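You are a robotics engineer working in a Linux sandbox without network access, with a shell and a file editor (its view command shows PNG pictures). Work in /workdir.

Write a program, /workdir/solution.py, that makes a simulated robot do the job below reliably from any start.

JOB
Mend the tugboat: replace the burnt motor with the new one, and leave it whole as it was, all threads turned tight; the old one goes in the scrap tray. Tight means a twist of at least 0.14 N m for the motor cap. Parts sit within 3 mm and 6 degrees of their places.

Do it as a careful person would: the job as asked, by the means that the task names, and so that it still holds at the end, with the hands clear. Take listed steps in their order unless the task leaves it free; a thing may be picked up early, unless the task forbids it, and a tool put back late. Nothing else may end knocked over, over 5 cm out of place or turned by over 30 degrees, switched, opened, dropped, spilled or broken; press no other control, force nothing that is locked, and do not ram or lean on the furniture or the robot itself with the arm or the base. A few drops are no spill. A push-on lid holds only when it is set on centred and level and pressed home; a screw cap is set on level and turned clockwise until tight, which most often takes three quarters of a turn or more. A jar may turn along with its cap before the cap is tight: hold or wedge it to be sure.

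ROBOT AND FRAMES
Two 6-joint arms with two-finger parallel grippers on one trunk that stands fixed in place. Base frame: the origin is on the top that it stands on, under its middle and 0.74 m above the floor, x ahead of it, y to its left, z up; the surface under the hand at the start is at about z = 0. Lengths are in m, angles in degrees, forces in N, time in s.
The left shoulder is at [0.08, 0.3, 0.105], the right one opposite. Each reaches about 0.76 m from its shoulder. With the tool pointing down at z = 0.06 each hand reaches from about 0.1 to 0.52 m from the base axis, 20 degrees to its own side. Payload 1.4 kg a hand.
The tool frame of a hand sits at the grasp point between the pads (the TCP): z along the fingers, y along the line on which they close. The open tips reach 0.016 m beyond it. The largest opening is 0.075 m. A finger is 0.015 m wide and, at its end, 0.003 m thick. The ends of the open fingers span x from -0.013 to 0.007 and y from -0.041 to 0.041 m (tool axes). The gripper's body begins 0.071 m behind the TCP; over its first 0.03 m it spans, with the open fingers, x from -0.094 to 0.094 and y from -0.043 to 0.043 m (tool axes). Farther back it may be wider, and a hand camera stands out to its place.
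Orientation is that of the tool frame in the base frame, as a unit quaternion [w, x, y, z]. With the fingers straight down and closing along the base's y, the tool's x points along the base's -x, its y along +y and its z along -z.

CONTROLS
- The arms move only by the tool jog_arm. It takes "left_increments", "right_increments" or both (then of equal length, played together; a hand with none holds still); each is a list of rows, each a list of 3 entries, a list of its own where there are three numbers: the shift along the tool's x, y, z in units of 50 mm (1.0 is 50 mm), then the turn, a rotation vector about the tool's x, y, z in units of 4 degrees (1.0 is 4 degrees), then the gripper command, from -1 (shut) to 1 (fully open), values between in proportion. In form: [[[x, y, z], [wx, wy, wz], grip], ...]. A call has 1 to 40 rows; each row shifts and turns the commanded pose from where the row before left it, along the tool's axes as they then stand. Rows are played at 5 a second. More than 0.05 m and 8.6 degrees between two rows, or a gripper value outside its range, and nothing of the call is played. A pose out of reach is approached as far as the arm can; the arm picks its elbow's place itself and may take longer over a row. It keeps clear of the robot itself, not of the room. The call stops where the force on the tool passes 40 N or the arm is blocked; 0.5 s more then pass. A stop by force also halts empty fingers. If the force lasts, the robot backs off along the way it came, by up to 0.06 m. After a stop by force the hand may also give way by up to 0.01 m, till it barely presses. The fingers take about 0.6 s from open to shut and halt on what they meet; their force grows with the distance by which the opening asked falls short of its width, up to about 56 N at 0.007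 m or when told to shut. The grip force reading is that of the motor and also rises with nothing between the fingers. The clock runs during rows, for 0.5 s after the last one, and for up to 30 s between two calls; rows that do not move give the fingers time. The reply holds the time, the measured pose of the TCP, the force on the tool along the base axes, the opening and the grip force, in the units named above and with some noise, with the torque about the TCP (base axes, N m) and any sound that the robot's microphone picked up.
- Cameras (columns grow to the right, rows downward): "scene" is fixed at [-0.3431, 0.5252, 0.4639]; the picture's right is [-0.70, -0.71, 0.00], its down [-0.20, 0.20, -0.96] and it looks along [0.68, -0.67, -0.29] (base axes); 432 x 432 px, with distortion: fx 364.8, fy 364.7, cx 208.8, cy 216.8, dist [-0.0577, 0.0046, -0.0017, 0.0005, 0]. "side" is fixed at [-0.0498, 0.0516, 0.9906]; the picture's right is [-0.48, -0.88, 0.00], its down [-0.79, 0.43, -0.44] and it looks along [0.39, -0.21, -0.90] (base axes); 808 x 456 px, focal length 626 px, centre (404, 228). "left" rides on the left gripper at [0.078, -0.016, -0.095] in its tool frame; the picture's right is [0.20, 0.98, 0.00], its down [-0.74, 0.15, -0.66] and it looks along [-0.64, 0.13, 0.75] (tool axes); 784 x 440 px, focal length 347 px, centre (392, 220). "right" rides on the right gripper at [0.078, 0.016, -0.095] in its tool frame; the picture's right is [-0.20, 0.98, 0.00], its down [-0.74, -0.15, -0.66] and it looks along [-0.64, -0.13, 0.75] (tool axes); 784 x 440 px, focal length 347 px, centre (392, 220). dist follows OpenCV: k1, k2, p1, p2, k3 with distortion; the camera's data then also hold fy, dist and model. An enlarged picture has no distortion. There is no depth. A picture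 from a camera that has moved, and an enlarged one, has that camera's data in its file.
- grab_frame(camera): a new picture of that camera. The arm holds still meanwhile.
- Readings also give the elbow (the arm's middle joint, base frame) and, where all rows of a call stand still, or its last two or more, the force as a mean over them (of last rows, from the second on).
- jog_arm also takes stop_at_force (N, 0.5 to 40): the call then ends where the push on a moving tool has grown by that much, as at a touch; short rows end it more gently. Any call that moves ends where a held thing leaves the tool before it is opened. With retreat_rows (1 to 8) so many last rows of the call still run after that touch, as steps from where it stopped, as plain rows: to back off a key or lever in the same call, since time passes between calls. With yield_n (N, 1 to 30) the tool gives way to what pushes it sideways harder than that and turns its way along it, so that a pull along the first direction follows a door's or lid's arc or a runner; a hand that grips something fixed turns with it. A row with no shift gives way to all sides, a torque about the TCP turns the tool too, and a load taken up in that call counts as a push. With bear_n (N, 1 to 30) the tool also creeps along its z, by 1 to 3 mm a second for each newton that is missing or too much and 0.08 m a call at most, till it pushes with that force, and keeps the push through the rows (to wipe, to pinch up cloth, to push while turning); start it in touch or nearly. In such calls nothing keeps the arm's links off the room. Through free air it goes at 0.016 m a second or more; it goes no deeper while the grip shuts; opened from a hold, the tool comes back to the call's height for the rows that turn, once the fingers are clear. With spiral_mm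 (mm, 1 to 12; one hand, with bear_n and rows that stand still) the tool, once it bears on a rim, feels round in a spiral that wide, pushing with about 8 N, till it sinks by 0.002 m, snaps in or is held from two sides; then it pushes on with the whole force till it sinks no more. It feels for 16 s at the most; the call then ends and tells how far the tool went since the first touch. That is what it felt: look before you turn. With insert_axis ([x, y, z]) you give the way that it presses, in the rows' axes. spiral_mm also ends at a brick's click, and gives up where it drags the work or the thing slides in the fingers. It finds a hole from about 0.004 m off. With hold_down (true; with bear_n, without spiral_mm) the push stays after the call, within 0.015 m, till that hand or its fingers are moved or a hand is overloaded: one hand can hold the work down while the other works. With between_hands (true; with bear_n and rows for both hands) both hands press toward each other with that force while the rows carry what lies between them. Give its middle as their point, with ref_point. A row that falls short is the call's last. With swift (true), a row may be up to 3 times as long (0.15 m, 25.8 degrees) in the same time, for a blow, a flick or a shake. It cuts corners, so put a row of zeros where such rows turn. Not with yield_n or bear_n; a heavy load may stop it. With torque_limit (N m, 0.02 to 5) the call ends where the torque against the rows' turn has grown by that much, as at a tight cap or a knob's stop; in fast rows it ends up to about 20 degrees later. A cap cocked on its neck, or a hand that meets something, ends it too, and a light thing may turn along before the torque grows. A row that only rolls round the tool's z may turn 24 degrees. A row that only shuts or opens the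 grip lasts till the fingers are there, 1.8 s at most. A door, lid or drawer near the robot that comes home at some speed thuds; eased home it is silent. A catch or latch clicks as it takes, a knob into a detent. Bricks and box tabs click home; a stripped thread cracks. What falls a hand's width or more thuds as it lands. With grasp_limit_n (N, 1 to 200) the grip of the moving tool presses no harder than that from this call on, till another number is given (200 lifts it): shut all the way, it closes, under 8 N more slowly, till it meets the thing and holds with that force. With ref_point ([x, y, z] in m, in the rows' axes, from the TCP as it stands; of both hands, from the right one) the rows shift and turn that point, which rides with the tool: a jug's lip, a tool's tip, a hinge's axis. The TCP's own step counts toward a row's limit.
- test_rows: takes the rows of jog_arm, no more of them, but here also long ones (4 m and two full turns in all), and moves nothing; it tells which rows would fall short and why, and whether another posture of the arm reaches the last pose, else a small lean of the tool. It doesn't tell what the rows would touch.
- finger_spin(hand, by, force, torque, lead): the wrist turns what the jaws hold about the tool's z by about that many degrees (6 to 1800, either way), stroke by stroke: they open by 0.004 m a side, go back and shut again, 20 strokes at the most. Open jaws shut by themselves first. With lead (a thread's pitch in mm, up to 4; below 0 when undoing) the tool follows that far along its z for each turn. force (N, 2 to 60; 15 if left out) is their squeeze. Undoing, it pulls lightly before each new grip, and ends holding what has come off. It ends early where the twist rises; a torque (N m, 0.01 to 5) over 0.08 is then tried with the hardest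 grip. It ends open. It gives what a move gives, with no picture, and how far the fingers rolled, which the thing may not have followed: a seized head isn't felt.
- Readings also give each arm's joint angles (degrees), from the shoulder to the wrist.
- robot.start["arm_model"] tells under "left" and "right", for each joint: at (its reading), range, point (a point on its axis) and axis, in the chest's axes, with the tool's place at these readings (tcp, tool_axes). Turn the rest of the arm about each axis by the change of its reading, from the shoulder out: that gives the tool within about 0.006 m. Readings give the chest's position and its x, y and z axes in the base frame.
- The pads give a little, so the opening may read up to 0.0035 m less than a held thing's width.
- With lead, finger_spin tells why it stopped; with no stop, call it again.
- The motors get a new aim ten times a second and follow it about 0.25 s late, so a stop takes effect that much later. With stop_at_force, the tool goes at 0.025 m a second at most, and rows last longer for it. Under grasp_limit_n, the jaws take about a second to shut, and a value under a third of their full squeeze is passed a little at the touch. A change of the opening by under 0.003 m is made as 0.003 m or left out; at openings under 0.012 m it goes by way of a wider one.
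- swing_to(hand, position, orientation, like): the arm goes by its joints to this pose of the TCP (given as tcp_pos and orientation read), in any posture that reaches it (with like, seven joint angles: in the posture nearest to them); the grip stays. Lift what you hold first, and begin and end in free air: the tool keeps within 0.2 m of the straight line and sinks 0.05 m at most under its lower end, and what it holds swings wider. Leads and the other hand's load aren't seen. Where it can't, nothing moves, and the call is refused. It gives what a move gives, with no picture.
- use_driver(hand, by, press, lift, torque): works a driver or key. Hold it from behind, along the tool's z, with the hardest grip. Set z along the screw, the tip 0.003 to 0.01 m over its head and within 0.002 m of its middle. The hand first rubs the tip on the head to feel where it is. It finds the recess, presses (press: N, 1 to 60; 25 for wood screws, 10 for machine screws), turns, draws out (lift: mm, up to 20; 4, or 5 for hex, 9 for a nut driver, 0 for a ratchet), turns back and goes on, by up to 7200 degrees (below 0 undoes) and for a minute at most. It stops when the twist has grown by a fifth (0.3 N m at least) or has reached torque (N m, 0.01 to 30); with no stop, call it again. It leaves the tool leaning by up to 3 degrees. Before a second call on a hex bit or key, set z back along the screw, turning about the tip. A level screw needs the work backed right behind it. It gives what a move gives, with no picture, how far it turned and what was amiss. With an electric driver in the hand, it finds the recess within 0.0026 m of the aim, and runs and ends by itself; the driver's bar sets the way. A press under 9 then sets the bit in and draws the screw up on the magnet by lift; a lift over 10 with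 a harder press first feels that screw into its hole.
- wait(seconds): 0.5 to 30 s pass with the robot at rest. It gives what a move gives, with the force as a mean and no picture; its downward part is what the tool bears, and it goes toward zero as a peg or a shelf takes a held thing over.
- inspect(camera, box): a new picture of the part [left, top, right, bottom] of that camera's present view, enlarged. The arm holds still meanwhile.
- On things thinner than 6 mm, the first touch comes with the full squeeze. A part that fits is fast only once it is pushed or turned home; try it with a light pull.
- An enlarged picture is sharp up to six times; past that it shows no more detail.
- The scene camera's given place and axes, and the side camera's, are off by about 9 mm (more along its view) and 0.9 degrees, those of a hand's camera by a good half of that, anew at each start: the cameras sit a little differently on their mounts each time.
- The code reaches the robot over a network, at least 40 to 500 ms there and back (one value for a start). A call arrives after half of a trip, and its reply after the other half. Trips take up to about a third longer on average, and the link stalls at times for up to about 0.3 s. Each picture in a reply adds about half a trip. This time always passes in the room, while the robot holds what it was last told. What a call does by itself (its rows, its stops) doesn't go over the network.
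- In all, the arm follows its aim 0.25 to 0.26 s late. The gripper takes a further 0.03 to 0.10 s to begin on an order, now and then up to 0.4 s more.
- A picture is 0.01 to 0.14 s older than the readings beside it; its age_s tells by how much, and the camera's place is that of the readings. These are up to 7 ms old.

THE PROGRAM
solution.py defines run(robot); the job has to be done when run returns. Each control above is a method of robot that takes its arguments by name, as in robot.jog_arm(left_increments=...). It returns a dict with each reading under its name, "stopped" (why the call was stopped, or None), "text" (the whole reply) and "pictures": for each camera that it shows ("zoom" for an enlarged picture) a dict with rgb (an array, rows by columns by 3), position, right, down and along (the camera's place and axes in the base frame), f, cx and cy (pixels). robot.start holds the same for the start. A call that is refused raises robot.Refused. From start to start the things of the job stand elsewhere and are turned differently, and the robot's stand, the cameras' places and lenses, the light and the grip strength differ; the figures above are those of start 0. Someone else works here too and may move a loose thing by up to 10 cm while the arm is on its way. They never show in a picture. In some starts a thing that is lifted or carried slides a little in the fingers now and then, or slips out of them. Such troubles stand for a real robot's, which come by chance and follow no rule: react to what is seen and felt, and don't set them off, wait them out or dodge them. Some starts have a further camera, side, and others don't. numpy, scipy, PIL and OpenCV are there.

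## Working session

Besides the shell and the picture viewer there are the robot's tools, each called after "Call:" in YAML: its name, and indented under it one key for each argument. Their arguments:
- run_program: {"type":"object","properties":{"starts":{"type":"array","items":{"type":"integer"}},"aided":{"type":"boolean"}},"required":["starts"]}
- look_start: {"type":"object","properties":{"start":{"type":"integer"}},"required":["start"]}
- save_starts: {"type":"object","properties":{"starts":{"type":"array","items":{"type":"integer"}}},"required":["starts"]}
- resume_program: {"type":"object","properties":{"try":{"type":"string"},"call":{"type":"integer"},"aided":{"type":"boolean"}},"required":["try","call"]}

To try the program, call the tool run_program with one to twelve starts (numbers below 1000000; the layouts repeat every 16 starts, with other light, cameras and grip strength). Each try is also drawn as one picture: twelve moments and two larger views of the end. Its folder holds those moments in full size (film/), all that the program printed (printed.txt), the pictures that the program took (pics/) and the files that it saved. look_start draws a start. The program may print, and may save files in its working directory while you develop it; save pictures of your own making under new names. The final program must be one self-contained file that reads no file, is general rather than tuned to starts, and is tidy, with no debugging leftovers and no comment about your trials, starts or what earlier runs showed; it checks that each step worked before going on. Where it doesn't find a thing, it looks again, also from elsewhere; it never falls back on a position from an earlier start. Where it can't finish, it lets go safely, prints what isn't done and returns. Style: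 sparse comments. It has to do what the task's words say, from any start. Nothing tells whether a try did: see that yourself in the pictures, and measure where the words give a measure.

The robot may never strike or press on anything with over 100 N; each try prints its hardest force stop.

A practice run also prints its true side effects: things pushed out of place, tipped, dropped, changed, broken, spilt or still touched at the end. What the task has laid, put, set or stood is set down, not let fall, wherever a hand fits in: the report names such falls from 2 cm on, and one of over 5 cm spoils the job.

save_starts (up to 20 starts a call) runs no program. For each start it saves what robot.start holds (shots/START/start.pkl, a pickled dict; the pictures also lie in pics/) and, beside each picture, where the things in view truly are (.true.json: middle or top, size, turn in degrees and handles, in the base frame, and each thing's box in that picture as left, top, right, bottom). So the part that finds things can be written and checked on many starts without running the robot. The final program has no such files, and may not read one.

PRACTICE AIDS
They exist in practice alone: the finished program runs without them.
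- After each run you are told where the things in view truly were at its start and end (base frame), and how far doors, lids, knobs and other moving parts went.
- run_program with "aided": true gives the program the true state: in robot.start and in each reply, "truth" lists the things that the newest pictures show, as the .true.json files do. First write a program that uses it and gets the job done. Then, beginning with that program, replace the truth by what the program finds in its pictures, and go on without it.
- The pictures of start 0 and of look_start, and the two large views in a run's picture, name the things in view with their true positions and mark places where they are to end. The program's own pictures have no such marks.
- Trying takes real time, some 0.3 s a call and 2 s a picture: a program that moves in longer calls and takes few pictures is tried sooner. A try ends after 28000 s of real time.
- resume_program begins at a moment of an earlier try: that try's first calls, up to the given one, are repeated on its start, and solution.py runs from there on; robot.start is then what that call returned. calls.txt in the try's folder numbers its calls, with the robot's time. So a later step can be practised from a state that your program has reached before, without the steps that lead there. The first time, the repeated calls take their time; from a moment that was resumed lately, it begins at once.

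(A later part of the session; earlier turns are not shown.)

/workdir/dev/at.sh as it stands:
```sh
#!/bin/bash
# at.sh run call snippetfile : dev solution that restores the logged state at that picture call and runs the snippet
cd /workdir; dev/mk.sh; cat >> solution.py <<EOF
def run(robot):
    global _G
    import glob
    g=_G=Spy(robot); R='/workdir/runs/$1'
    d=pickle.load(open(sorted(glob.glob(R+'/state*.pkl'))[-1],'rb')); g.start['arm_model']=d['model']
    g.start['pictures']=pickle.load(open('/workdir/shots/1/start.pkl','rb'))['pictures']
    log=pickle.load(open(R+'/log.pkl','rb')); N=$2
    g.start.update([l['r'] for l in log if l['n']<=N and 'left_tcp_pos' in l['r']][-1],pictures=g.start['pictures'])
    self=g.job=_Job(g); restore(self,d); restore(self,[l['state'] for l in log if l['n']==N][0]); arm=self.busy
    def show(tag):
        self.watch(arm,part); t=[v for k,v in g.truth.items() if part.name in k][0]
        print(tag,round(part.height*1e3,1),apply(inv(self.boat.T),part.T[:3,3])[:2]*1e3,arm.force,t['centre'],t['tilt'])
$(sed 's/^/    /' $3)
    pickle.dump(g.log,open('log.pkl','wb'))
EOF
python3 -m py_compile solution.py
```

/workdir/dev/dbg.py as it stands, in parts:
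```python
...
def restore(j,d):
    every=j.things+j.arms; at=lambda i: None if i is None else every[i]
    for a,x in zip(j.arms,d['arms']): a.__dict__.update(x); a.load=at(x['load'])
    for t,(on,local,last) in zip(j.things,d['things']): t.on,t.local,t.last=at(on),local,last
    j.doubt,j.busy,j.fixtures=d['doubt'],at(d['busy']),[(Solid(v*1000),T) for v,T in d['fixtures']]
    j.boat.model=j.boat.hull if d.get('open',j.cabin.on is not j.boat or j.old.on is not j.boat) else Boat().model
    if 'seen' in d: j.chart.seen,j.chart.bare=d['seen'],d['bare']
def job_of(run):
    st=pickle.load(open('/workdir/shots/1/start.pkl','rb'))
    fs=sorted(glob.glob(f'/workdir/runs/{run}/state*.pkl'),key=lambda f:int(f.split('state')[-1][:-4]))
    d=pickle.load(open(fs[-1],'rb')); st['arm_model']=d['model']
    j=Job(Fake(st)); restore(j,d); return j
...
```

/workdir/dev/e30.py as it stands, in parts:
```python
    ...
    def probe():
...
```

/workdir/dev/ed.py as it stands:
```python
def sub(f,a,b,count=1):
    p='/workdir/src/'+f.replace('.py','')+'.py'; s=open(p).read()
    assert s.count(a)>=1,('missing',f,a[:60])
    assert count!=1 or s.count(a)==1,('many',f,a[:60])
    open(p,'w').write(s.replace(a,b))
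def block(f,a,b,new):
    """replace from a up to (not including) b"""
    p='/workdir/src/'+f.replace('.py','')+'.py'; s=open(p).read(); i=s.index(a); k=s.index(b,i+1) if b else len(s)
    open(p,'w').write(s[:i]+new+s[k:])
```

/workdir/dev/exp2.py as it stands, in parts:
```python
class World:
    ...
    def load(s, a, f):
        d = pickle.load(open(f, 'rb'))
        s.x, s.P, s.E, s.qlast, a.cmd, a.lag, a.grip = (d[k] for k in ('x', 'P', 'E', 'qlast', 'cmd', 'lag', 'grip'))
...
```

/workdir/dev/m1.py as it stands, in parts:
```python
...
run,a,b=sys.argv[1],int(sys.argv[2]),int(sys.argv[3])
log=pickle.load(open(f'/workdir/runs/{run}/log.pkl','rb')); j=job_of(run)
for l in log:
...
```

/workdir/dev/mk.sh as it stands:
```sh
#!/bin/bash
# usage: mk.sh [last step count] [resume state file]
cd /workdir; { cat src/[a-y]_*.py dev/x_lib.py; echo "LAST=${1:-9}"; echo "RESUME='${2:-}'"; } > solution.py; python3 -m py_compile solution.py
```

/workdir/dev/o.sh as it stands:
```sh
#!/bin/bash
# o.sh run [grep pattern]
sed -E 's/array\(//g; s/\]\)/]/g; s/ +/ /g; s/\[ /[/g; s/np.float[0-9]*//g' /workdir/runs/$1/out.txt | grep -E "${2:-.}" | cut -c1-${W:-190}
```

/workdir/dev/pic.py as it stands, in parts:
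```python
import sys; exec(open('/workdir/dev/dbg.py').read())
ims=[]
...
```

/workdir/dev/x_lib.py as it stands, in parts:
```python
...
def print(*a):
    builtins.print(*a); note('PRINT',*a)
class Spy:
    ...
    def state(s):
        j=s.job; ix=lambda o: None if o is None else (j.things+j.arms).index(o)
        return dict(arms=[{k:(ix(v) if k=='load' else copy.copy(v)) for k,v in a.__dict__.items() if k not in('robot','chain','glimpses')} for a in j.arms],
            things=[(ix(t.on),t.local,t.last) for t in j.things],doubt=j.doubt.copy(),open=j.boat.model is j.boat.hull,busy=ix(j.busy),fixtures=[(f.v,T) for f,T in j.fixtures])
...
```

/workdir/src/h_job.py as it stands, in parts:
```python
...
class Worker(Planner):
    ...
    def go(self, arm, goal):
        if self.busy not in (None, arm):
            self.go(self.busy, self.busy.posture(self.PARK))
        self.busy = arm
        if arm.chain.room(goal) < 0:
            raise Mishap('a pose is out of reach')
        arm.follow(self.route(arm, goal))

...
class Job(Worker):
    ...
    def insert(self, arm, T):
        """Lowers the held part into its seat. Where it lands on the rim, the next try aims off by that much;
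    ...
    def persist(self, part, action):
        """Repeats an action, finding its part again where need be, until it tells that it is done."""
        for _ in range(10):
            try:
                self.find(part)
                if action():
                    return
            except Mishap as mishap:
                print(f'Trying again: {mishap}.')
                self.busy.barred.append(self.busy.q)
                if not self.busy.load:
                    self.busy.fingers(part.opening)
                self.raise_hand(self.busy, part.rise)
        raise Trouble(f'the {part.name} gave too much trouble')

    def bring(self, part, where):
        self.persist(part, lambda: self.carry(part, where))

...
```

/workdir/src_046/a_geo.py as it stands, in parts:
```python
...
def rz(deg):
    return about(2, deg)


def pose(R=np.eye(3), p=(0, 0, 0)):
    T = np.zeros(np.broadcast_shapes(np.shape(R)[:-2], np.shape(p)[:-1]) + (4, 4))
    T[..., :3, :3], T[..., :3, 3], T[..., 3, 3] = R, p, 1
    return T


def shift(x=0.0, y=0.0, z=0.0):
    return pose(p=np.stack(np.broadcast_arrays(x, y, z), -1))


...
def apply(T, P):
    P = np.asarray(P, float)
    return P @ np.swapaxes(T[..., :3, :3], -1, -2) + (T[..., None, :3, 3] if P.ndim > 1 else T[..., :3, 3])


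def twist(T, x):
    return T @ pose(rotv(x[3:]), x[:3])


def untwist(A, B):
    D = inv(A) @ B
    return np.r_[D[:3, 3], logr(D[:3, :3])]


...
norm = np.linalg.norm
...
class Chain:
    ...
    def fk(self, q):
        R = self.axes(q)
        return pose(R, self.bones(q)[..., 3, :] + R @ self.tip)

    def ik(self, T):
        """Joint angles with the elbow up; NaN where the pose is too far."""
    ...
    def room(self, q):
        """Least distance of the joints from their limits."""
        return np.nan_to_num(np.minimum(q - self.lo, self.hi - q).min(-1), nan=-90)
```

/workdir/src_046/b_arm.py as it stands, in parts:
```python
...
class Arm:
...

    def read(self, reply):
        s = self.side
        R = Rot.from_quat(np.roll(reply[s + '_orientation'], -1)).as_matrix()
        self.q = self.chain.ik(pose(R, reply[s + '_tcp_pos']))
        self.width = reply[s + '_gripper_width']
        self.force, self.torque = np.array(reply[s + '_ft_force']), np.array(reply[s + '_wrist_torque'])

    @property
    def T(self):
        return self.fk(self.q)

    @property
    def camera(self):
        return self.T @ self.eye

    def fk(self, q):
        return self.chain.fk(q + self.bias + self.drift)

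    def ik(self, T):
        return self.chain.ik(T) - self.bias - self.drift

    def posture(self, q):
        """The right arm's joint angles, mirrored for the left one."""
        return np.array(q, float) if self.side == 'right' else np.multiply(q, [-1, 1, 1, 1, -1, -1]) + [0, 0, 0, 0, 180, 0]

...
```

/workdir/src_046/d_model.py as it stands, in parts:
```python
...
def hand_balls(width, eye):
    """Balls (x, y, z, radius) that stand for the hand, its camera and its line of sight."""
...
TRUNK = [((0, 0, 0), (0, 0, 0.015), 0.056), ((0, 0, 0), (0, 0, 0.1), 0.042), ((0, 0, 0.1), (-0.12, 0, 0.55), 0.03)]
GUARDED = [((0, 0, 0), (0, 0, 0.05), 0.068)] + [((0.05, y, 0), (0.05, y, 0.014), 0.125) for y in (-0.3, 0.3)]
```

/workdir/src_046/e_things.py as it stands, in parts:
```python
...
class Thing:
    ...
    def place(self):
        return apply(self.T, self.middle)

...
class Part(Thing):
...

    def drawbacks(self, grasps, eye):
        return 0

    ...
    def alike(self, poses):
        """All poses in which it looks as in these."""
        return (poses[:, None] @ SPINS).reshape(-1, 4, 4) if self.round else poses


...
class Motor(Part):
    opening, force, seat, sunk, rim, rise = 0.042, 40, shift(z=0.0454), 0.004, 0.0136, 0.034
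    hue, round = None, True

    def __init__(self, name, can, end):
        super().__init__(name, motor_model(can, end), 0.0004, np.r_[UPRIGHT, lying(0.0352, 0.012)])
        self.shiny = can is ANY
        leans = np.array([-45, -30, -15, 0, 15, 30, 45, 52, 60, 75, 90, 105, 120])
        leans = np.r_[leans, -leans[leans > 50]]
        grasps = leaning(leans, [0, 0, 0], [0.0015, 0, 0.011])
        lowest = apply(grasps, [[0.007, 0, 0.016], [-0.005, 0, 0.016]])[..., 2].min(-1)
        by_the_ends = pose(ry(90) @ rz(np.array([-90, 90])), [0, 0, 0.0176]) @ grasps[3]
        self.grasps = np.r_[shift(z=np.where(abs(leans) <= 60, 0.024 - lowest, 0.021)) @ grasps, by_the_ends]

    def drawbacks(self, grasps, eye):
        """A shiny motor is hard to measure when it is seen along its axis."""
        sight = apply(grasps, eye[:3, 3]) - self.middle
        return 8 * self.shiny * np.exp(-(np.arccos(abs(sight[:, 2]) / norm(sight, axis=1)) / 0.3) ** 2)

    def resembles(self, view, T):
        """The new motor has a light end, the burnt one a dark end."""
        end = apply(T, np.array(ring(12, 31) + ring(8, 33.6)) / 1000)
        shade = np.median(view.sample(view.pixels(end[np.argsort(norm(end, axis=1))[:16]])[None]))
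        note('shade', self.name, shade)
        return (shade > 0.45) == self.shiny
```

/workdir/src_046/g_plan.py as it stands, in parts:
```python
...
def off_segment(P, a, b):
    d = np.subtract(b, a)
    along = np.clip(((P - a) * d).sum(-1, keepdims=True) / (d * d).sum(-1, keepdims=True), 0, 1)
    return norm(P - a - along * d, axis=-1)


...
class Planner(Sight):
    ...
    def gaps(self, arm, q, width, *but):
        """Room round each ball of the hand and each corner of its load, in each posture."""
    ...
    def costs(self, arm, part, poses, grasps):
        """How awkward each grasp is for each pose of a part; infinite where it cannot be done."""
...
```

View /tmp/a.png

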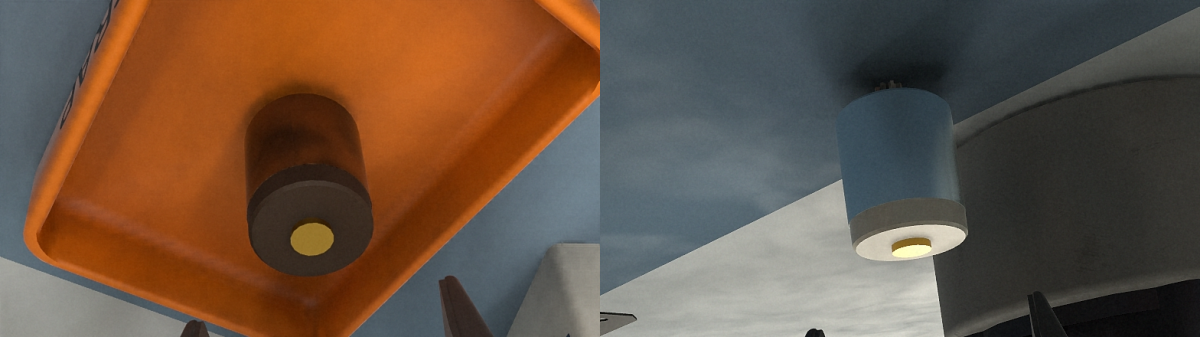

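```bash
cd /workdir; cat dev/e30.py; ls -d runs/03[3-9]* | tr '\n' ' '; ls runs/03[3-9]*/*.pkl | grep -v "state\|log.pkl"
```

```text
def steps(s):
    def probe():
        arm=s.arms[0]; other=s.arms[1]
        other.follow(joint_line(other.q, other.posture(s.PARK)))
        arm.follow(joint_line(arm.q, arm.posture(s.PARK)))
        arm.follow(joint_line(arm.q, np.array([45,-10,95,80,90,0.])))
        rng=np.random.default_rng(1); out=[]; t0=time.time()
        while len(out)<1500 and time.time()-t0<500:
            q=rng.uniform([55,-30,40,20,40,-110],[105,50,135,85,140,110])
            T=arm.chain.fk(q); p=T[:3,3]
            if p[2]<0.02 or p[2]>0.2 or T[2,2]>-0.55 or (np.hypot(*p[:2])>0.16 and q[0]<76) or np.hypot(*p[:2])<0.055: continue
            via=q.copy(); via[0]=max(45,q[0]-25)
            rows=[]; at=arm.chain.fk(arm.aim)
            for x in (via,q):
                D=untwist(at,arm.chain.fk(x)); at=arm.chain.fk(x)
                rows.append([(D[:3]/0.05).tolist(),(np.degrees(D[3:])/4).tolist(),0.1])
            try: r=_G.robot.test_rows(right_increments=rows)
            except Exception as e: note('refused',str(e)[:200]); continue
            out.append((q,r['text']))
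            if len(out)<8: note('q',q,r['text'][:500])
        pickle.dump(out,open('probe.pkl','wb'))
    return [('probe',probe)]
Job.steps=steps
runs/033_start32 runs/033_start35 runs/033_start38 runs/033_start39 runs/034_start48 runs/034_start49 runs/034_start52 runs/034_start53 runs/034_start56 runs/034_start58 runs/034_start61 runs/035_start3 runs/036_start3 runs/037_start64 runs/037_start66 runs/037_start68 runs/037_start73 runs/037_start75 runs/037_start76 runs/037_start77 runs/037_start78 runs/038_start15 runs/038_start19 runs/038_start22 runs/038_start5 runs/039_start10 runs/039_start15 runs/039_start22 runs/039_start5 runs/033_start32/boats.pkl
runs/033_start35/boats.pkl
runs/033_start38/boats.pkl
runs/033_start39/boats.pkl
runs/034_start48/boats.pkl
runs/034_start49/boats.pkl
runs/034_start52/boats.pkl
runs/034_start53/boats.pkl
runs/034_start56/boats.pkl
runs/034_start58/boats.pkl
runs/034_start61/boats.pkl
runs/035_start3/boats.pkl
runs/036_start3/boats.pkl
runs/036_start3/probe.pkl
runs/037_start64/boats.pkl
runs/037_start66/boats.pkl
runs/037_start68/boats.pkl
runs/037_start73/boats.pkl
runs/037_start75/boats.pkl
runs/037_start76/boats.pkl
runs/037_start77/boats.pkl
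runs/037_start78/boats.pkl
```

```bash
cd /workdir; cat > dev/m3.py <<'E'
exec(open('/workdir/dev/dbg.py').read())
import re,collections
out=pickle.load(open('runs/036_start3/probe.pkl','rb')); print(len(out))
for q,t in out[:4]: print(q,t[:400])
print(collections.Counter(re.sub(r'[\d.]+','#',t)[:150] for q,t in out).most_common(8))
for run,ns in (('047_start120',[161,170,179,186,195,205,216]),('046_start104',[171,180])):
    log=pickle.load(open(f'/workdir/runs/{run}/log.pkl','rb')); j=job_of(run)
    for l in log:
        if l['n'] in ns:
            side='right' if 'right_increments' in l['kw'] else 'left'; arm=j.arms[side=='left']; arm.read(l['r'])
            T=arm.chain.fk(arm.q); B=hand_balls(arm.width,arm.eye); P=apply(T,B[:,:3])
            g=np.array([off_segment(P,a,b)-r-B[:,3] for a,b,r in GUARDED+TRUNK])
            k=g[0].argmin()
            print(l['n'],side,arm.q,'tcp',T[:3,3]*1e3,'guard',g.min(1)*1e3,B[k]*1e3,P[k]*1e3)
E
python3 dev/m3.py
```

```text
1500
[ 80.59  46.04  53.7   81.66  71.18 -16.87] every row is in reach
[103.08  27.98  91.42  38.    56.07 103.38] every row is in reach
[ 84.65  -9.19 119.79  53.12  91.09  55.67] right hand would fall short: row 2 (row 2: the arm would meet the robot's body; short by 0.005 m and 1.0 degrees; no clear posture reaches the last pose from here; it does with the tool turned by [4.0, 14.0, 4.0] degrees about the base axes)
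[ 65.76  21.15 116.48  82.64  55.05  -3.91] every row is in reach
[('every row is in reach', 919), ("right hand would fall short: row # (row #: the arm would meet the robot's body; short by # m and # degrees; no clear posture reaches the last pose fro", 315), ('right hand would fall short: row # (row #: the arm would meet the other arm; short by # m and # degrees; no clear posture reaches the last pose from h', 90), ("right hand would fall short: row #, # (row #: the arm would meet the robot's body; short by # m and # degrees; no clear posture reaches the last pose ", 62), ('right hand would fall short: row #, # (row #: the arm would meet the other arm; short by # m and # degrees; no clear posture reaches the last pose fro', 30), ("right hand would fall short: row # (row #: the arm would meet the robot's body; short by # m and # degrees; another posture of the arm reaches the las", 23), ('right hand would fall short: row # (row #: joint # at its end (# is at the shoulder); short by # m and # degrees; another posture of the arm reaches t', 21), ('right hand would fall short: row # (row #: the arm would meet the other arm; short by # m and # degrees; another posture of the arm reaches the last p', 14)]
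161 right [ 68.26   4.21 123.26  42.92  41.6  -78.36] tcp [81.3 12.1 52.1] guard [-11.26 121.9  138.91   8.21  14.74  18.94] [-5.   22.85 16.    0.  ] [56.74 -0.16 45.07]
170 left [-70.52 -11.45 139.16  16.8  133.87  55.85] tcp [ 77.8 -17.3  68.9] guard [-14.36 137.22  98.91  11.23   8.65   9.13] [ -5.   -23.05  16.     0.  ] [ 51.26 -12.45  59.7 ]
179 right [ 69.1    4.25 119.28  52.04  71.19 100.31] tcp [79.2 15.5 67. ] guard [-10.93 124.91 137.77  12.89  14.95  33.91] [  7.   -23.85  16.     0.  ] [56.94  1.25 53.77]
186 left [ -73.64   -0.42  121.25   48.73  103.26 -102.71] tcp [ 70.6 -19.5  74.7] guard [-16.72 133.81 129.23  10.52   8.63  14.35] [ 7.   24.05 16.    0.  ] [50.34 -5.4  58.14]
195 right [ 68.25   3.76 123.05  43.65  41.57 -78.8 ] tcp [81.  11.3 54.9] guard [-11.48 122.15 140.     9.33  14.52  19.65] [-5.   22.85 16.    0.  ] [56.51 -1.05 47.77]
205 right [ 77.95   5.44 113.38  59.12  86.1  108.43] tcp [73.1 15.2 66.1] guard [-13.94 131.86 134.74   8.61   8.5   17.79] [  7.   -23.85  16.     0.  ] [54.05 -1.04 50.38]
216 right [ 69.88  -5.74 130.51  31.29  46.18 -57.21] tcp [78.9  8.8 67.2] guard [-14.81  88.91 145.16  11.88  10.15  14.7 ] [-5.   22.85 16.    0.  ] [52.09  2.59 60.44]
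171 right [ 68.37   2.78 122.57  44.06  41.95 -76.84] tcp [81.2 11.4 61. ] guard [-11.39 124.02 140.87  12.61  14.48  20.38] [-5.  22.8 16.   0. ] [56.47 -0.43 53.97]
180 left [ -74.02   -0.21  121.12   49.11  103.13 -102.29] tcp [ 68.4 -18.4  73.7] guard [-19.01 134.4  128.77   8.26   6.46  15.39] [ 7.   24.15 16.    0.  ] [48.31 -3.82 57.2 ]
```

```bash
cd /workdir; cat > dev/m4.py <<'E'
exec(open('/workdir/dev/dbg.py').read())
for run,ns in (('047_start120',[161,170,179,186,195,205,216,221,223,225]),('046_start104',[171,180,187,189,191])):
    log=pickle.load(open(f'/workdir/runs/{run}/log.pkl','rb')); j=job_of(run); t=0
    for l in log:
        if l['state']: state=l['state']
        if l['n'] in ns and l['name']=='jog_arm':
            side='right' if 'right_increments' in l['kw'] else 'left'; arm=j.arms[side=='left']; arm.read(l['r'])
            T=arm.chain.fk(state['arms'][side=='left']['aim']); out=[]
            def tip(T):
                B=hand_balls(0.042,arm.eye)[:24]; P=apply(T,B[:,:3]); r=np.hypot(P[:,0],P[:,1])-B[:,3]; k=r.argmin(); return f'{r[k]*1e3:.0f}/{P[k,2]*1e3:.0f}'
            out.append(tip(T))
            for r in l['kw'][side+'_increments']:
                T=twist(T,np.r_[np.array(r[0])*0.05,np.radians(np.array(r[1])*4)]); out.append(tip(T))
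            print(l['n'],side,out,'got',tip(arm.chain.fk(arm.q)),'dt',round(l['r']['time']-t,1),[x[-75:] for x in l['r']['text'].split('\n') if 'reach' in x],l['r']['stopped'])
        t=l['r'].get('time',t)
E
python3 dev/m4.py
```

```text
161 right ['55/142', '55/49', '55/42', '55/42', '53/108', '53/108', '53/108', '54/119'] got 56/123 dt 1.6 ["ow 4: the arm would meet the robot's body; short by 0.01 m and 3.0 degrees)"] None
170 left ['47/141', '45/122', '44/113', '44/113', '49/111', '49/111', '49/111', '47/118'] got 45/135 dt 1.2 ["w 1: the arm would meet the robot's body; short by 0.004 m and 0.0 degrees)"] None
179 right ['57/58', '52/43', '54/35', '54/35', '56/23', '56/23', '56/23', '55/34'] got 57/54 dt 1.1 ["w 1: the arm would meet the robot's body; short by 0.004 m and 1.0 degrees)"] None
186 left ['60/61', '48/52', '43/51', '43/51', '49/46', '49/46', '49/46', '50/54'] got 51/58 dt 1.6 ["w 4: the arm would meet the robot's body; short by 0.009 m and 1.0 degrees)"] None
195 right ['55/141', '54/49', '56/41', '56/41', '54/107', '54/107', '54/107', '55/119'] got 56/126 dt 1.6 ["w 4: the arm would meet the robot's body; short by 0.012 m and 4.0 degrees)"] None
205 right ['49/114', '50/98', '50/91', '50/91', '49/80', '49/80', '49/80', '49/92'] got 49/114 dt 0.9 ["ow 1: the arm would meet the robot's body; short by 0.01 m and 1.0 degrees)"] None
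216 right ['49/142', '50/49', '51/119', '51/119', '48/108', '48/108', '48/108', '49/120'] got 50/139 dt 1.0 ["w 1: the arm would meet the robot's body; short by 0.005 m and 1.0 degrees)"] None
221 right ['49/142', '44/144', '37/67', '31/68', '24/61', '26/78', '18/84', '16/76', '25/69', '25/69', '25/69', '17/70'] got 62/66 dt 2.8 [] None
223 right ['62/67', '55/66', '55/66', '60/42', '60/42', '60/42', '59/55'] got 58/55 dt 2.0 [] None
225 right ['59/55', '57/39', '58/32', '58/32', '60/20', '60/20', '60/20', '60/33'] got 59/32 dt 2.2 [] None
171 right ['55/141', '54/49', '54/42', '54/42', '53/107', '53/107', '53/107', '54/119'] got 56/132 dt 1.5 ["w 2: the arm would meet the robot's body; short by 0.005 m and 0.0 degrees)"] None
180 left ['49/57', '49/44', '49/36', '49/29', '49/29', '49/24', '49/24', '49/24', '49/32'] got 49/57 dt 1.4 ["w 1: the arm would meet the robot's body; short by 0.007 m and 1.0 degrees)"] None
187 right ['53/65', '60/68', '60/68', '56/44', '56/44', '56/44', '55/56'] got 56/57 dt 2.4 [] None
189 right ['56/57', '54/42', '54/35', '54/35', '56/22', '56/22', '56/22', '55/34'] got 56/33 dt 2.6 [] None
191 right ['56/34', '56/54', '56/54', '55/22', '55/22', '55/22', '55/34'] got 53/34 dt 2.3 [] None
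```

```bash
cd /workdir; cat > /tmp/snip.py <<'E'
import time
rng=np.random.default_rng(1); out=[]; t0=time.time(); part=self.new
for arm in self.arms:
    self.go(arm,arm.posture([45,-10,95,80,90,0.]))
    n=0; t0=time.time()
    while n<600 and time.time()-t0<400:
        r,a=rng.uniform(0.07,0.1),rng.uniform(-35,35)
        T=pose(rz(rng.uniform(0,360)),rz(a)@[r,0,rng.choice([0,0,0.015,0.03])])@part.grasps[rng.integers(0,10)]
        q=arm.chain.ik(T)
        if not arm.chain.room(q)>2: continue
        B=hand_balls(0.042,arm.eye); P=apply(T,B[:,:3]); d=(off_segment(P,(0,0,0),(0,0,0.2))-B[:,3]).min()
        if not 0.035<d<0.075: continue
        via=q.copy(); via[0]*=0.75
        rows=[]; at=arm.chain.fk(arm.aim)
        for x in (via,q):
            D=untwist(at,arm.chain.fk(x)); at=arm.chain.fk(x)
            rows.append([(D[:3]/0.05).tolist(),(np.degrees(D[3:])/4).tolist(),0.12])
        try: rep=robot.test_rows(**{arm.side+'_increments':rows})
        except Exception as e: continue
        out.append((arm.side,q,T,arm.width,rep['text'])); n+=1
    print(arm.side,n,time.time()-t0)
pickle.dump(out,open('probe.pkl','wb'))
E
W=100 dev/o.sh 047_start120 | grep -n "\[15[2-5]\]" | head; dev/at.sh 047_start120 154 /tmp/snip.py
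```

```text
122:[154] see burnt motor 0.84 157 [0.4 -0.6 -0.9 -10.9 14.5 -2.5]
123:[154] STEP put the new motor in
124:[154] real 320 cpu 27
125:[154] choose new motor right 10 0 8.9 8.0 1
```

Call:
resume_program:
  try: "047_start120"
  call: 154

```text
start 120: the program ran to its end; ended at 382 s after 1203 calls; force stops 0; side effects: none; picture: runs/048_start120/film.png
truly, at the start (base frame, m): new motor middle [0.082, 0.009, 0.018], turned 37.0 degrees; boat cabin middle [0.247, 0.04, 0.08], turned -90.0 degrees; scrap tray top [0.177, -0.145, 0.004], turned -90.0 degrees; push pin middle [0.307, 0.431, 0.017], turned -90.0 degrees; drive link middle [0.274, 0.432, 0.017], turned -90.0 degrees; link stand middle [0.287, 0.458, 0.009], turned -90.0 degrees; drive link middle [0.274, 0.486, 0.017], turned -90.0 degrees; drive motor middle [0.194, 0.43, 0.008], turned -94.0 degrees; scrap tray middle [0.177, -0.145, 0.011], turned -90.0 degrees; leaflet middle [0.484, -0.01, 0.133], turned -87.0 degrees; drive motor middle [0.194, 0.49, 0.008], turned -84.0 degrees; motor stand middle [0.127, 0.2, 0.006], turned -90.0 degrees; drive cover middle [0.117, 0.39, 0.006], turned -87.0 degrees; leaflet middle [0.481, 0.63, 0.133], turned -90.0 degrees; drive cover middle [0.117, 0.48, 0.006], turned -94.0 degrees
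truly, at the end (base frame, m): new motor middle [0.082, 0.009, 0.018], turned 37.0 degrees; motor cap middle [0.287, 0.206, 0.015], turned 9.0 degrees; boat cabin middle [0.285, -0.154, 0.036], turned -166.0 degrees; burnt motor middle [0.176, -0.145, 0.022], turned -105.0 degrees; scrap tray top [0.177, -0.145, 0.004], turned -90.0 degrees; motor stand middle [0.127, 0.2, 0.006], turned -90.0 degrees; scrap tray middle [0.177, -0.145, 0.011], turned -90.0 degrees; drive cover middle [0.117, 0.39, 0.006], turned -87.0 degrees; leaflet middle [0.484, -0.01, 0.133], turned -87.0 degrees; drive link middle [0.274, 0.432, 0.017], turned -90.0 degrees; drive motor middle [0.194, 0.43, 0.008], turned -94.0 degrees; push pin middle [0.307, 0.431, 0.017], turned -90.0 degrees; link stand middle [0.287, 0.458, 0.009], turned -90.0 degrees; drive link middle [0.274, 0.486, 0.017], turned -90.0 degrees; drive motor middle [0.194, 0.49, 0.008], turned -84.0 degrees; drive cover middle [0.117, 0.48, 0.006], turned -94.0 degrees
right 600 65.38805270195007
left 600 70.11611366271973
```

```bash
cd /workdir; cat > dev/m5.py <<'E'
exec(open('/workdir/dev/dbg.py').read())
import re,collections
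from scipy.optimize import minimize
out=pickle.load(open('runs/048_start120/probe.pkl','rb')); j=job_of('047_start120')
print(collections.Counter((s,round(w,3),re.sub(r'[\d.]+','#',t)[:75]) for s,q,T,w,t in out).most_common(8))
D=[(s,q,T,w,'body' in t) for s,q,T,w,t in out if 'every' in t or ('body' in t and 'row 1' not in t)]
for side in ('right','left'):
    d=[x for x in D if x[0]==side]; arm=j.arms[side=='left']
    B=hand_balls(d[0][3],arm.eye); P=apply(np.array([x[2] for x in d]),B[:,:3]); y=np.array([x[4] for x in d])
    print(side,len(y),y.mean())
    for h in (0.03,0.05,0.07,0.1,0.15,0.2):
        g=(off_segment(P,(0,0,0),(0,0,h))-B[:,3]).min(1)
        rs=np.arange(0.03,0.08,0.001); err=[((g<r)!=y).mean() for r in rs]
        print('  h',h,'r',rs[np.argmin(err)].round(3),'err',round(min(err),3),'max hit',np.percentile(g[y],[90,97,100]).round(4)*1e3,'min free',np.percentile(g[~y],[0,3,10]).round(4)*1e3)
pickle.dump(D,open('/tmp/guard.pkl','wb'))
E
python3 dev/m5.py
```

```text
[(('right', 0.042, 'every row is in reach'), 580), (('left', 0.06, 'every row is in reach'), 488), (('left', 0.06, "left hand would fall short: row # (row #: the arm would meet the robot's bo"), 103), (('right', 0.042, "right hand would fall short: row # (row #: the arm would meet the robot's b"), 11), (('right', 0.042, "right hand would fall short: row #, # (row #: the arm would meet the robot'"), 9), (('left', 0.06, "left hand would fall short: row #, # (row #: the arm would meet the robot's"), 9)]
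right 591 0.018612521150592216
  h 0.03 r 0.05 err 0.014 max hit [56.6 69.9 75.7] min free [50.4 55.  59.3]
  h 0.05 r 0.05 err 0.015 max hit [50.6 67.7 75. ] min free [40.3 52.  55. ]
  h 0.07 r 0.03 err 0.019 max hit [50.6 67.3 74.5] min free [35.8 45.1 50.1]
  h 0.1 r 0.03 err 0.019 max hit [50.6 55.2 57.1] min free [35.4 38.7 43. ]
  h 0.15 r 0.03 err 0.019 max hit [49.6 50.3 50.6] min free [35.  36.  38.5]
  h 0.2 r 0.03 err 0.019 max hit [49.6 50.3 50.6] min free [35.  35.7 37.3]
left 591 0.17428087986463622
  h 0.03 r 0.053 err 0.071 max hit [57.3 59.3 65. ] min free [50.3 54.1 56.6]
  h 0.05 r 0.051 err 0.08 max hit [53.  55.4 64.3] min free [40.4 49.2 53.4]
  h 0.07 r 0.046 err 0.108 max hit [50.5 53.  63.6] min free [36.5 42.8 47.5]
  h 0.1 r 0.038 err 0.134 max hit [49.3 53.  55.6] min free [28.  35.2 41.8]
  h 0.15 r 0.035 err 0.152 max hit [48.5 52.3 54.3] min free [26.6 34.4 37.7]
  h 0.2 r 0.035 err 0.152 max hit [48.5 52.3 54.3] min free [26.6 34.4 36.9]
```

```bash
cd /workdir; cat > dev/m6.py <<'E'
import sys; exec(open('/workdir/dev/dbg.py').read())
for run,n in (('047_start120',154),('046_start104',164)):
    log=pickle.load(open(f'/workdir/runs/{run}/log.pkl','rb')); j=job_of(run); restore(j,[l['state'] for l in log if l['n']==n][0])
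    part=j.new; print(part.place*1e3); here=part.alike(part.T[None]); L=[]
    for arm in j.arms:
        cost=j.costs(arm,part,here,part.grasps); G=here[:,None]@part.grasps
        B=hand_balls(0.042,arm.eye)
        for s in range(24):
            for g in range(len(part.grasps)):
                q=arm.ik(shift(z=np.array([0,0.034]))@G[s,g])
                if arm.chain.room(q).min()>1 and abs(G[s,g,2,1])<0.12:
                    P=apply(arm.chain.fk(q),B[:,:3]); r=(off_segment(P,(0,0,0),(0,0,0.04))-B[:,3]).min(); r2=(off_segment(P,(0,0,0),(0,0,0.15))-B[:,3]).min()
                    gp=j.gaps(arm,q,0.042,part); k=gp.min(0).argmin()
                    if r>0.054: L.append((round(cost[s,g],1),arm.side,s,g,round(r*1e3),round(r2*1e3),round(arm.chain.room(q).min()),round(gp.min()*1e3,1),k,q[0].round().tolist()))
    for x in sorted(L,key=lambda x:x[0])[:22]: print(x)
    print(len(L), sorted(L,key=lambda x:-x[4])[:6])
E
python3 dev/m6.py
```

```text
[75.82  2.48 17.69]
(8.9, 'right', 22, 4, 56, 50, 17, -0.9, 0, [70.0, 6.0, 123.0, 48.0, 72.0, 101.0])
(9.8, 'left', 2, 4, 55, 31, 17, -0.9, 1, [-72.0, 1.0, 126.0, 43.0, 104.0, -101.0])
(13.5, 'right', 22, 3, 54, 32, 8, -1.9, 63, [78.0, 7.0, 117.0, 55.0, 87.0, 110.0])
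(inf, 'right', 0, 3, 58, 10, 25, -37.0, 67, [78.0, 12.0, 111.0, 56.0, 87.0, 79.0])
(inf, 'right', 0, 4, 66, 22, 22, -16.7, 67, [71.0, 17.0, 109.0, 58.0, 73.0, 71.0])
(inf, 'right', 0, 5, 68, 53, 17, -7.7, 25, [65.0, 25.0, 105.0, 64.0, 61.0, 62.0])
(inf, 'right', 0, 6, 69, 69, 10, -14.0, 55, [60.0, 35.0, 100.0, 71.0, 50.0, 52.0])
(inf, 'right', 0, 7, 70, 70, 6, -15.9, 59, [59.0, 40.0, 97.0, 76.0, 46.0, 47.0])
(inf, 'right', 1, 3, 55, -5, 24, -52.6, 67, [79.0, 14.0, 109.0, 56.0, 87.0, 65.0])
(inf, 'right', 1, 4, 69, 9, 17, -25.0, 67, [72.0, 22.0, 102.0, 63.0, 75.0, 58.0])
(inf, 'right', 1, 5, 71, 45, 9, -5.0, 24, [67.0, 32.0, 94.0, 72.0, 64.0, 50.0])
(inf, 'right', 2, 3, 54, -2, 24, -31.1, 67, [80.0, 16.0, 106.0, 57.0, 87.0, 51.0])
(inf, 'right', 2, 4, 62, 2, 13, -23.3, 67, [75.0, 26.0, 96.0, 68.0, 77.0, 45.0])
(inf, 'right', 2, 5, 63, 37, 2, -3.0, 24, [71.0, 38.0, 85.0, 80.0, 69.0, 38.0])
(inf, 'right', 3, 3, 54, 16, 23, -8.5, 67, [82.0, 18.0, 104.0, 57.0, 87.0, 38.0])
(inf, 'right', 3, 4, 55, 6, 10, -12.8, 67, [78.0, 30.0, 90.0, 71.0, 80.0, 33.0])
(inf, 'right', 10, 13, 55, 49, 33, -14.3, 67, [65.0, 6.0, 126.0, 43.0, 35.0, -82.0])
(inf, 'right', 10, 14, 57, 57, 25, -19.9, 67, [61.0, 9.0, 126.0, 44.0, 27.0, -88.0])
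(inf, 'right', 10, 15, 61, 61, 8, -61.1, 67, [55.0, 22.0, 124.0, 54.0, 14.0, -110.0])
(inf, 'right', 11, 0, 60, 43, 20, -19.1, 67, [69.0, 13.0, 114.0, 59.0, 43.0, -98.0])
(inf, 'right', 11, 1, 54, 14, 25, -12.3, 27, [77.0, 9.0, 114.0, 55.0, 57.0, -86.0])
(inf, 'right', 11, 13, 61, 58, 13, -19.7, 67, [65.0, 17.0, 113.0, 63.0, 37.0, -105.0])
78 [(inf, 'right', 1, 5, 71, 45, 9, -5.0, 24, [67.0, 32.0, 94.0, 72.0, 64.0, 50.0]), (inf, 'right', 0, 7, 70, 70, 6, -15.9, 59, [59.0, 40.0, 97.0, 76.0, 46.0, 47.0]), (inf, 'right', 23, 9, 70, 70, 5, -64.8, 28, [53.0, 53.0, 103.0, 78.0, 25.0, 34.0]), (inf, 'right', 0, 6, 69, 69, 10, -14.0, 55, [60.0, 35.0, 100.0, 71.0, 50.0, 52.0]), (inf, 'right', 1, 4, 69, 9, 17, -25.0, 67, [72.0, 22.0, 102.0, 63.0, 75.0, 58.0]), (inf, 'right', 0, 5, 68, 53, 17, -7.7, 25, [65.0, 25.0, 105.0, 64.0, 61.0, 62.0])]
[76.27  2.54 17.55]
(8.6, 'left', 2, 4, 55, 36, 18, -0.8, 1, [-72.0, 2.0, 126.0, 43.0, 104.0, -100.0])
(8.9, 'right', 22, 4, 56, 47, 16, -0.9, 0, [70.0, 5.0, 123.0, 48.0, 73.0, 102.0])
(10.1, 'right', 22, 3, 54, 32, 8, -1.0, 63, [78.0, 7.0, 117.0, 55.0, 87.0, 110.0])
(inf, 'right', 0, 3, 58, 8, 25, -39.6, 67, [78.0, 11.0, 112.0, 55.0, 87.0, 80.0])
(inf, 'right', 0, 4, 66, 19, 22, -18.5, 67, [71.0, 17.0, 109.0, 58.0, 73.0, 72.0])
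(inf, 'right', 0, 5, 68, 51, 18, -7.5, 25, [64.0, 24.0, 105.0, 63.0, 61.0, 63.0])
(inf, 'right', 0, 6, 69, 69, 11, -12.5, 55, [60.0, 34.0, 100.0, 70.0, 50.0, 53.0])
(inf, 'right', 0, 7, 70, 70, 7, -16.0, 59, [59.0, 40.0, 98.0, 75.0, 45.0, 47.0])
(inf, 'right', 0, 8, 71, 71, 1, -31.7, 59, [57.0, 46.0, 94.0, 81.0, 41.0, 40.0])
(inf, 'right', 1, 3, 55, -6, 24, -50.8, 67, [79.0, 14.0, 109.0, 56.0, 87.0, 66.0])
(inf, 'right', 1, 4, 70, 7, 18, -25.0, 67, [72.0, 22.0, 102.0, 63.0, 75.0, 58.0])
(inf, 'right', 1, 5, 71, 43, 10, -6.4, 24, [67.0, 32.0, 95.0, 72.0, 64.0, 50.0])
(inf, 'right', 2, 3, 55, 0, 24, -28.5, 67, [80.0, 16.0, 106.0, 57.0, 87.0, 52.0])
(inf, 'right', 2, 4, 62, 3, 14, -21.3, 67, [75.0, 26.0, 96.0, 67.0, 77.0, 46.0])
(inf, 'right', 2, 5, 63, 37, 2, -3.4, 24, [71.0, 38.0, 85.0, 79.0, 69.0, 39.0])
(inf, 'right', 3, 3, 55, 18, 24, -5.9, 67, [82.0, 17.0, 104.0, 57.0, 87.0, 38.0])
(inf, 'right', 3, 4, 55, 9, 10, -9.8, 67, [78.0, 30.0, 91.0, 71.0, 79.0, 34.0])
(inf, 'right', 10, 13, 55, 48, 34, -11.8, 67, [65.0, 5.0, 126.0, 42.0, 36.0, -81.0])
(inf, 'right', 10, 14, 57, 57, 25, -21.8, 67, [61.0, 8.0, 127.0, 43.0, 27.0, -87.0])
(inf, 'right', 10, 15, 61, 61, 10, -62.2, 67, [55.0, 21.0, 125.0, 52.0, 13.0, -108.0])
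(inf, 'right', 11, 0, 59, 43, 21, -20.8, 67, [69.0, 13.0, 114.0, 58.0, 43.0, -97.0])
(inf, 'right', 11, 1, 54, 14, 26, -12.4, 27, [77.0, 9.0, 115.0, 54.0, 57.0, -86.0])
74 [(inf, 'right', 0, 8, 71, 71, 1, -31.7, 59, [57.0, 46.0, 94.0, 81.0, 41.0, 40.0]), (inf, 'right', 1, 5, 71, 43, 10, -6.4, 24, [67.0, 32.0, 95.0, 72.0, 64.0, 50.0]), (inf, 'right', 0, 7, 70, 70, 7, -16.0, 59, [59.0, 40.0, 98.0, 75.0, 45.0, 47.0]), (inf, 'right', 1, 4, 70, 7, 18, -25.0, 67, [72.0, 22.0, 102.0, 63.0, 75.0, 58.0]), (inf, 'right', 23, 9, 70, 70, 6, -64.9, 28, [53.0, 52.0, 104.0, 77.0, 25.0, 35.0]), (inf, 'right', 0, 6, 69, 69, 11, -12.5, 55, [60.0, 34.0, 100.0, 70.0, 50.0, 53.0])]
```

```bash
cd /workdir; python3 - <<'E'
import sys; sys.path.insert(0,'dev')
from ed import *
sub('e_things',"""    opening, force, seat, sunk, rim, rise = 0.042, 40, shift(z=0.0454), 0.004, 0.0136, 0.034
""","""    force, seat, sunk, rim, rise = 40, shift(z=0.0454), 0.004, 0.0136, 0.034
""")
sub('e_things',"""    def drawbacks(self, grasps, eye):
        \"\"\"A shiny""","""    @property
    def opening(self):
        \"\"\"Beside the trunk the fingers have little room.\"\"\"
        return 0.034 if self.local is not None and norm(self.place[:2]) < 0.1 else 0.042

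    def drawbacks(self, grasps, eye):
        \"\"\"A shiny""")
sub('h_job',"""        for _ in range(10):
            try:""","""        for _ in range(14):
            try:""")
E
cat > /tmp/snip.py <<'E'
self.bring(self.new,self.boat)
E
dev/at.sh 047_start120 154 /tmp/snip.py
```

```text
(no output)
```

Call:
resume_program:
  try: "047_start120"
  call: 154

```text
start 120: the program ran to its end; ended at 351 s after 45 calls; force stops 0; side effects: none; picture: runs/049_start120/film.png
truly, at the start (base frame, m): new motor middle [0.082, 0.009, 0.018], turned 37.0 degrees; boat cabin middle [0.247, 0.04, 0.08], turned -90.0 degrees; scrap tray top [0.177, -0.145, 0.004], turned -90.0 degrees; push pin middle [0.307, 0.431, 0.017], turned -90.0 degrees; drive link middle [0.274, 0.432, 0.017], turned -90.0 degrees; link stand middle [0.287, 0.458, 0.009], turned -90.0 degrees; drive link middle [0.274, 0.486, 0.017], turned -90.0 degrees; drive motor middle [0.194, 0.43, 0.008], turned -94.0 degrees; scrap tray middle [0.177, -0.145, 0.011], turned -90.0 degrees; leaflet middle [0.484, -0.01, 0.133], turned -87.0 degrees; drive motor middle [0.194, 0.49, 0.008], turned -84.0 degrees; motor stand middle [0.127, 0.2, 0.006], turned -90.0 degrees; drive cover middle [0.117, 0.39, 0.006], turned -87.0 degrees; leaflet middle [0.481, 0.63, 0.133], turned -90.0 degrees; drive cover middle [0.117, 0.48, 0.006], turned -94.0 degrees
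truly, at the end (base frame, m): new motor middle [0.247, 0.04, 0.063], turned 6.0 degrees; motor cap middle [0.287, 0.206, 0.015], turned 9.0 degrees; boat cabin middle [0.285, -0.154, 0.036], turned -166.0 degrees; burnt motor middle [0.176, -0.145, 0.022], turned -105.0 degrees; scrap tray top [0.177, -0.145, 0.004], turned -90.0 degrees; scrap tray middle [0.177, -0.145, 0.011], turned -90.0 degrees; leaflet middle [0.484, -0.01, 0.133], turned -87.0 degrees; motor stand middle [0.127, 0.2, 0.006], turned -90.0 degrees; drive link middle [0.274, 0.432, 0.017], turned -90.0 degrees; drive motor middle [0.194, 0.43, 0.008], turned -94.0 degrees; drive cover middle [0.117, 0.39, 0.006], turned -87.0 degrees; push pin middle [0.307, 0.431, 0.017], turned -90.0 degrees; link stand middle [0.287, 0.458, 0.009], turned -90.0 degrees; drive link middle [0.274, 0.486, 0.017], turned -90.0 degrees; drive motor middle [0.194, 0.49, 0.008], turned -84.0 degrees; push pin middle [0.307, 0.485, 0.017], turned -90.0 degrees
```

```bash
cd /workdir; W=200 dev/o.sh 049_start120 'choose|robot:|steer|clasp|seated|PRINT|see new'; dev/at.sh 046_start104 164 /tmp/snip.py
```

```text
[0] choose new motor right 10 0 8.6 7.5 1
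[4] see new motor 0.73 185 [1.2 6.1 1.7 16.7 -1.8 7. ]
[6] see new motor 0.69 177 [0.2 0.4 -0.1 3. 2.1 -1. ]
[6] steer new motor [-0.62 -0.86 -1.31] 0.2
[8] see new motor 0.75 179 [-0.9 1.3 0. 5.7 -0.2 3.2]
[8] steer new motor [-0.93 0.86 0.7 ] 0.2
[9] clasp new motor 0.0226 0.024
[17] steer new motor [-1.27 1.55 -0.36] 1.0
[20] steer new motor [-0.41 0.3 -1.8 ] 0.9
[45] seated new motor [0.48 -0.46 0.03 -1.75 1.98 1.47]
```

Call:
resume_program:
  try: "046_start104"
  call: 164

```text
start 104: the program ran to its end; ended at 401 s after 46 calls; force stops 0; side effects: none; picture: runs/050_start104/film.png
truly, at the start (base frame, m): new motor middle [0.082, 0.009, 0.018], turned 37.0 degrees; boat cabin middle [0.247, 0.04, 0.08], turned -90.0 degrees; scrap tray top [0.177, -0.145, 0.004], turned -90.0 degrees; push pin middle [0.307, 0.431, 0.017], turned -90.0 degrees; drive link middle [0.274, 0.432, 0.017], turned -90.0 degrees; link stand middle [0.287, 0.458, 0.009], turned -90.0 degrees; drive link middle [0.274, 0.486, 0.017], turned -90.0 degrees; drive motor middle [0.194, 0.43, 0.008], turned -94.0 degrees; scrap tray middle [0.177, -0.145, 0.011], turned -90.0 degrees; leaflet middle [0.485, -0.01, 0.133], turned -87.0 degrees; drive motor middle [0.194, 0.49, 0.008], turned -84.0 degrees; motor stand middle [0.127, 0.2, 0.006], turned -90.0 degrees; drive cover middle [0.117, 0.39, 0.006], turned -87.0 degrees; leaflet middle [0.481, 0.63, 0.133], turned -90.0 degrees; drive cover middle [0.117, 0.48, 0.006], turned -94.0 degrees
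truly, at the end (base frame, m): new motor middle [0.247, 0.04, 0.063], turned 8.0 degrees; motor cap middle [0.278, 0.224, 0.015], turned -7.0 degrees; boat cabin middle [0.286, -0.145, 0.036], turned -151.0 degrees; burnt motor middle [0.175, -0.143, 0.022], turned -104.0 degrees; scrap tray top [0.177, -0.143, 0.004], turned -90.0 degrees; scrap tray middle [0.177, -0.143, 0.011], turned -90.0 degrees; leaflet middle [0.485, -0.01, 0.133], turned -87.0 degrees; motor stand middle [0.127, 0.2, 0.006], turned -90.0 degrees; drive link middle [0.274, 0.432, 0.017], turned -90.0 degrees; drive motor middle [0.194, 0.43, 0.008], turned -94.0 degrees; drive cover middle [0.117, 0.39, 0.006], turned -87.0 degrees; push pin middle [0.307, 0.431, 0.017], turned -90.0 degrees; link stand middle [0.287, 0.458, 0.009], turned -90.0 degrees; drive link middle [0.274, 0.486, 0.017], turned -90.0 degrees; drive motor middle [0.194, 0.49, 0.008], turned -84.0 degrees; push pin middle [0.307, 0.485, 0.017], turned -90.0 degrees
```

```bash
cd /workdir; W=200 dev/o.sh 050_start104 'choose|robot:|steer|clasp|seated|PRINT|see new'
```

```text
[0] choose new motor right 10 0 8.5 7.4 1
[4] see new motor 0.7 180 [1.9 6.2 1.4 16. 1.7 3.2]
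[6] see new motor 0.72 182 [-1.1 0.5 -0.1 1.6 2.3 0.7]
[6] steer new motor [-1.52 -0.22 0.31] 0.4
[8] see new motor 0.76 183 [-0.1 0.7 -0.3 3.3 1.2 2.2]
[8] steer new motor [-0.92 -0.29 -2.05] 0.3
[10] see new motor 0.73 175 [-0.2 0.2 0.5 4. 1. 1.6]
[10] steer new motor [0.13 -1.75 -0.67] 0.2
[12] see new motor 0.73 176 [0.2 0. -0.4 0.1 -0.2 0.9]
[12] steer new motor [-0.09 1.12 -0.98] 0.2
[13] clasp new motor 0.0227 0.024
[21] steer new motor [-0.17 -0.08 0.93] 1.4
[24] steer new motor [0.18 0.5 -3.62] 0.7
[27] steer new motor [-0.61 0.88 1.11] 0.8
[46] seated new motor [0.6 -0.41 0.08 -2.78 3.45 0.59]
```

```bash
cd /workdir; W=200 dev/o.sh 047_start119 | sed -n '/STEP put the new/,/STEP screw/p' | grep -v "see boat" | head -32; W=200 dev/o.sh 047_start119 leaflet
```

```text
[166] STEP put the new motor in
[166] real 364 cpu 29
[166] choose new motor right 1 19 9.3 1.9 250
[168] miss [-0.06 0.13 2.01 -0.8 0.01 -0.3 ]
[169] see new motor 0.83 200 [0.1 3.7 3.8 4.8 -8.7 -0.2]
[171] see new motor 0.84 194 [-0.4 -2.1 -1.8 5.7 2.1 1.3]
[171] steer new motor [-1.42 5.9 0.22] 0.9
[172] miss [0.06 -0.05 -1.57 0.67 0.07 0.07]
[173] see new motor 0.84 196 [0.3 0.2 -0.1 1.2 -0.6 2.3]
[173] steer new motor [2.85 2.91 7.78] 1.0
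[175] see new motor 0.84 197 [-0. 0.3 0.1 -0.5 -1.8 0.9]
[175] steer new motor [-1.55 -2.39 -3.89] 0.4
[177] see new motor 0.82 192 [-0.3 -0.4 -0.1 2.6 2.8 -0.4]
[177] steer new motor [2.41 -0.41 -3.94] 0.7
[179] see new motor 0.82 194 [0.1 0.8 0.3 -0.2 0.7 -0.7]
[179] steer new motor [2.82 -1.41 -0.46] 0.4
[181] see new motor 0.83 195 [-0.2 0.1 0.3 -1.4 1.6 -0.7]
[181] steer new motor [1.7 -1.01 -0.23] 0.5
[183] see new motor 0.81 189 [-0.1 0.5 0.3 -0.6 -0.4 -0.7]
[183] steer new motor [0.26 -0.36 1.59] 0.2
[184] clasp new motor 0.034 0.0349
[186] measure new motor 0.59 129 [-1. 0. -0.5 22.9 -12.2 12.8]
[186] target new motor 8.0 [374.96 -88.98 12. ]
[187] miss [-0.11 -1.88 -0.5 1.26 -0.82 0.5 ]
[189] measure new motor 0.6 127 [-0. -0. 0.1 3.1 5.3 9.5]
[191] set new motor [-0.66 -1.32 -0.9 -5.46 -12.8 10.53] [0.1 1.4 4.2]
[194] see new motor 0.87 228 [4.3 13.2 0.4 21.4 -17. 1. ]
[194] choose new motor right 11 14 3.2 2.0 1
[197] see new motor 0.75 182 [-0.5 -0.4 -0.6 -16.4 3.2 -1.5]
[199] see new motor 0.74 177 [-2.4 1.2 -0.7 2.8 2.8 -4.4]
[199] steer new motor [-0.94 2.6 -2.38] 0.7
[201] see new motor 0.75 181 [-0.2 -0. 0.4 0.9 3.7 1.2]
[13] leaflet [5.86 111.85] [-0.4 0.4]
```

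```bash
cd /workdir; python3 - <<'E'
import sys; sys.path.insert(0,'dev')
from ed import *
sub('e_things',"""        \"\"\"Beside the trunk the fingers have little room.\"\"\"
        return 0.034 if self.local is not None and norm(self.place[:2]) < 0.1 else 0.042""","""        \"\"\"The fingers have little room where it stands beside the trunk.\"\"\"
        return 0.034 if self.local is not None and norm(self.place[:2]) < 0.1 and self.T[2, 2] > 0.9 else 0.042""")
E
cat > dev/m7.py <<'E'
import pickle,glob,sys,numpy as np
for d in sorted(glob.glob('/workdir/runs/0[34]*_start*/log.pkl')):
    log=pickle.load(open(d,'rb')); last={}
    for l in log:
        for t in l['r'].get('truth') or []:
            if 'leaflet' in t['name']:
                c=np.array(t['centre']); k=round(c[1]/0.3) if 0 else ('far' if np.linalg.norm(c[:2])>0.68 else 'near')
                if k in last and 0.0015<np.linalg.norm(c-last[k][1])<0.1: print(d.split('/')[3],last[k][0],l['n'],(c-last[k][1]).round(4))
                last[k]=(l['n'],c)
E
python3 dev/m7.py
```

```text
038_start15 283 284 [ 0.003 -0.001  0.   ]
040_start87 185 186 [0.002 0.    0.   ]
```

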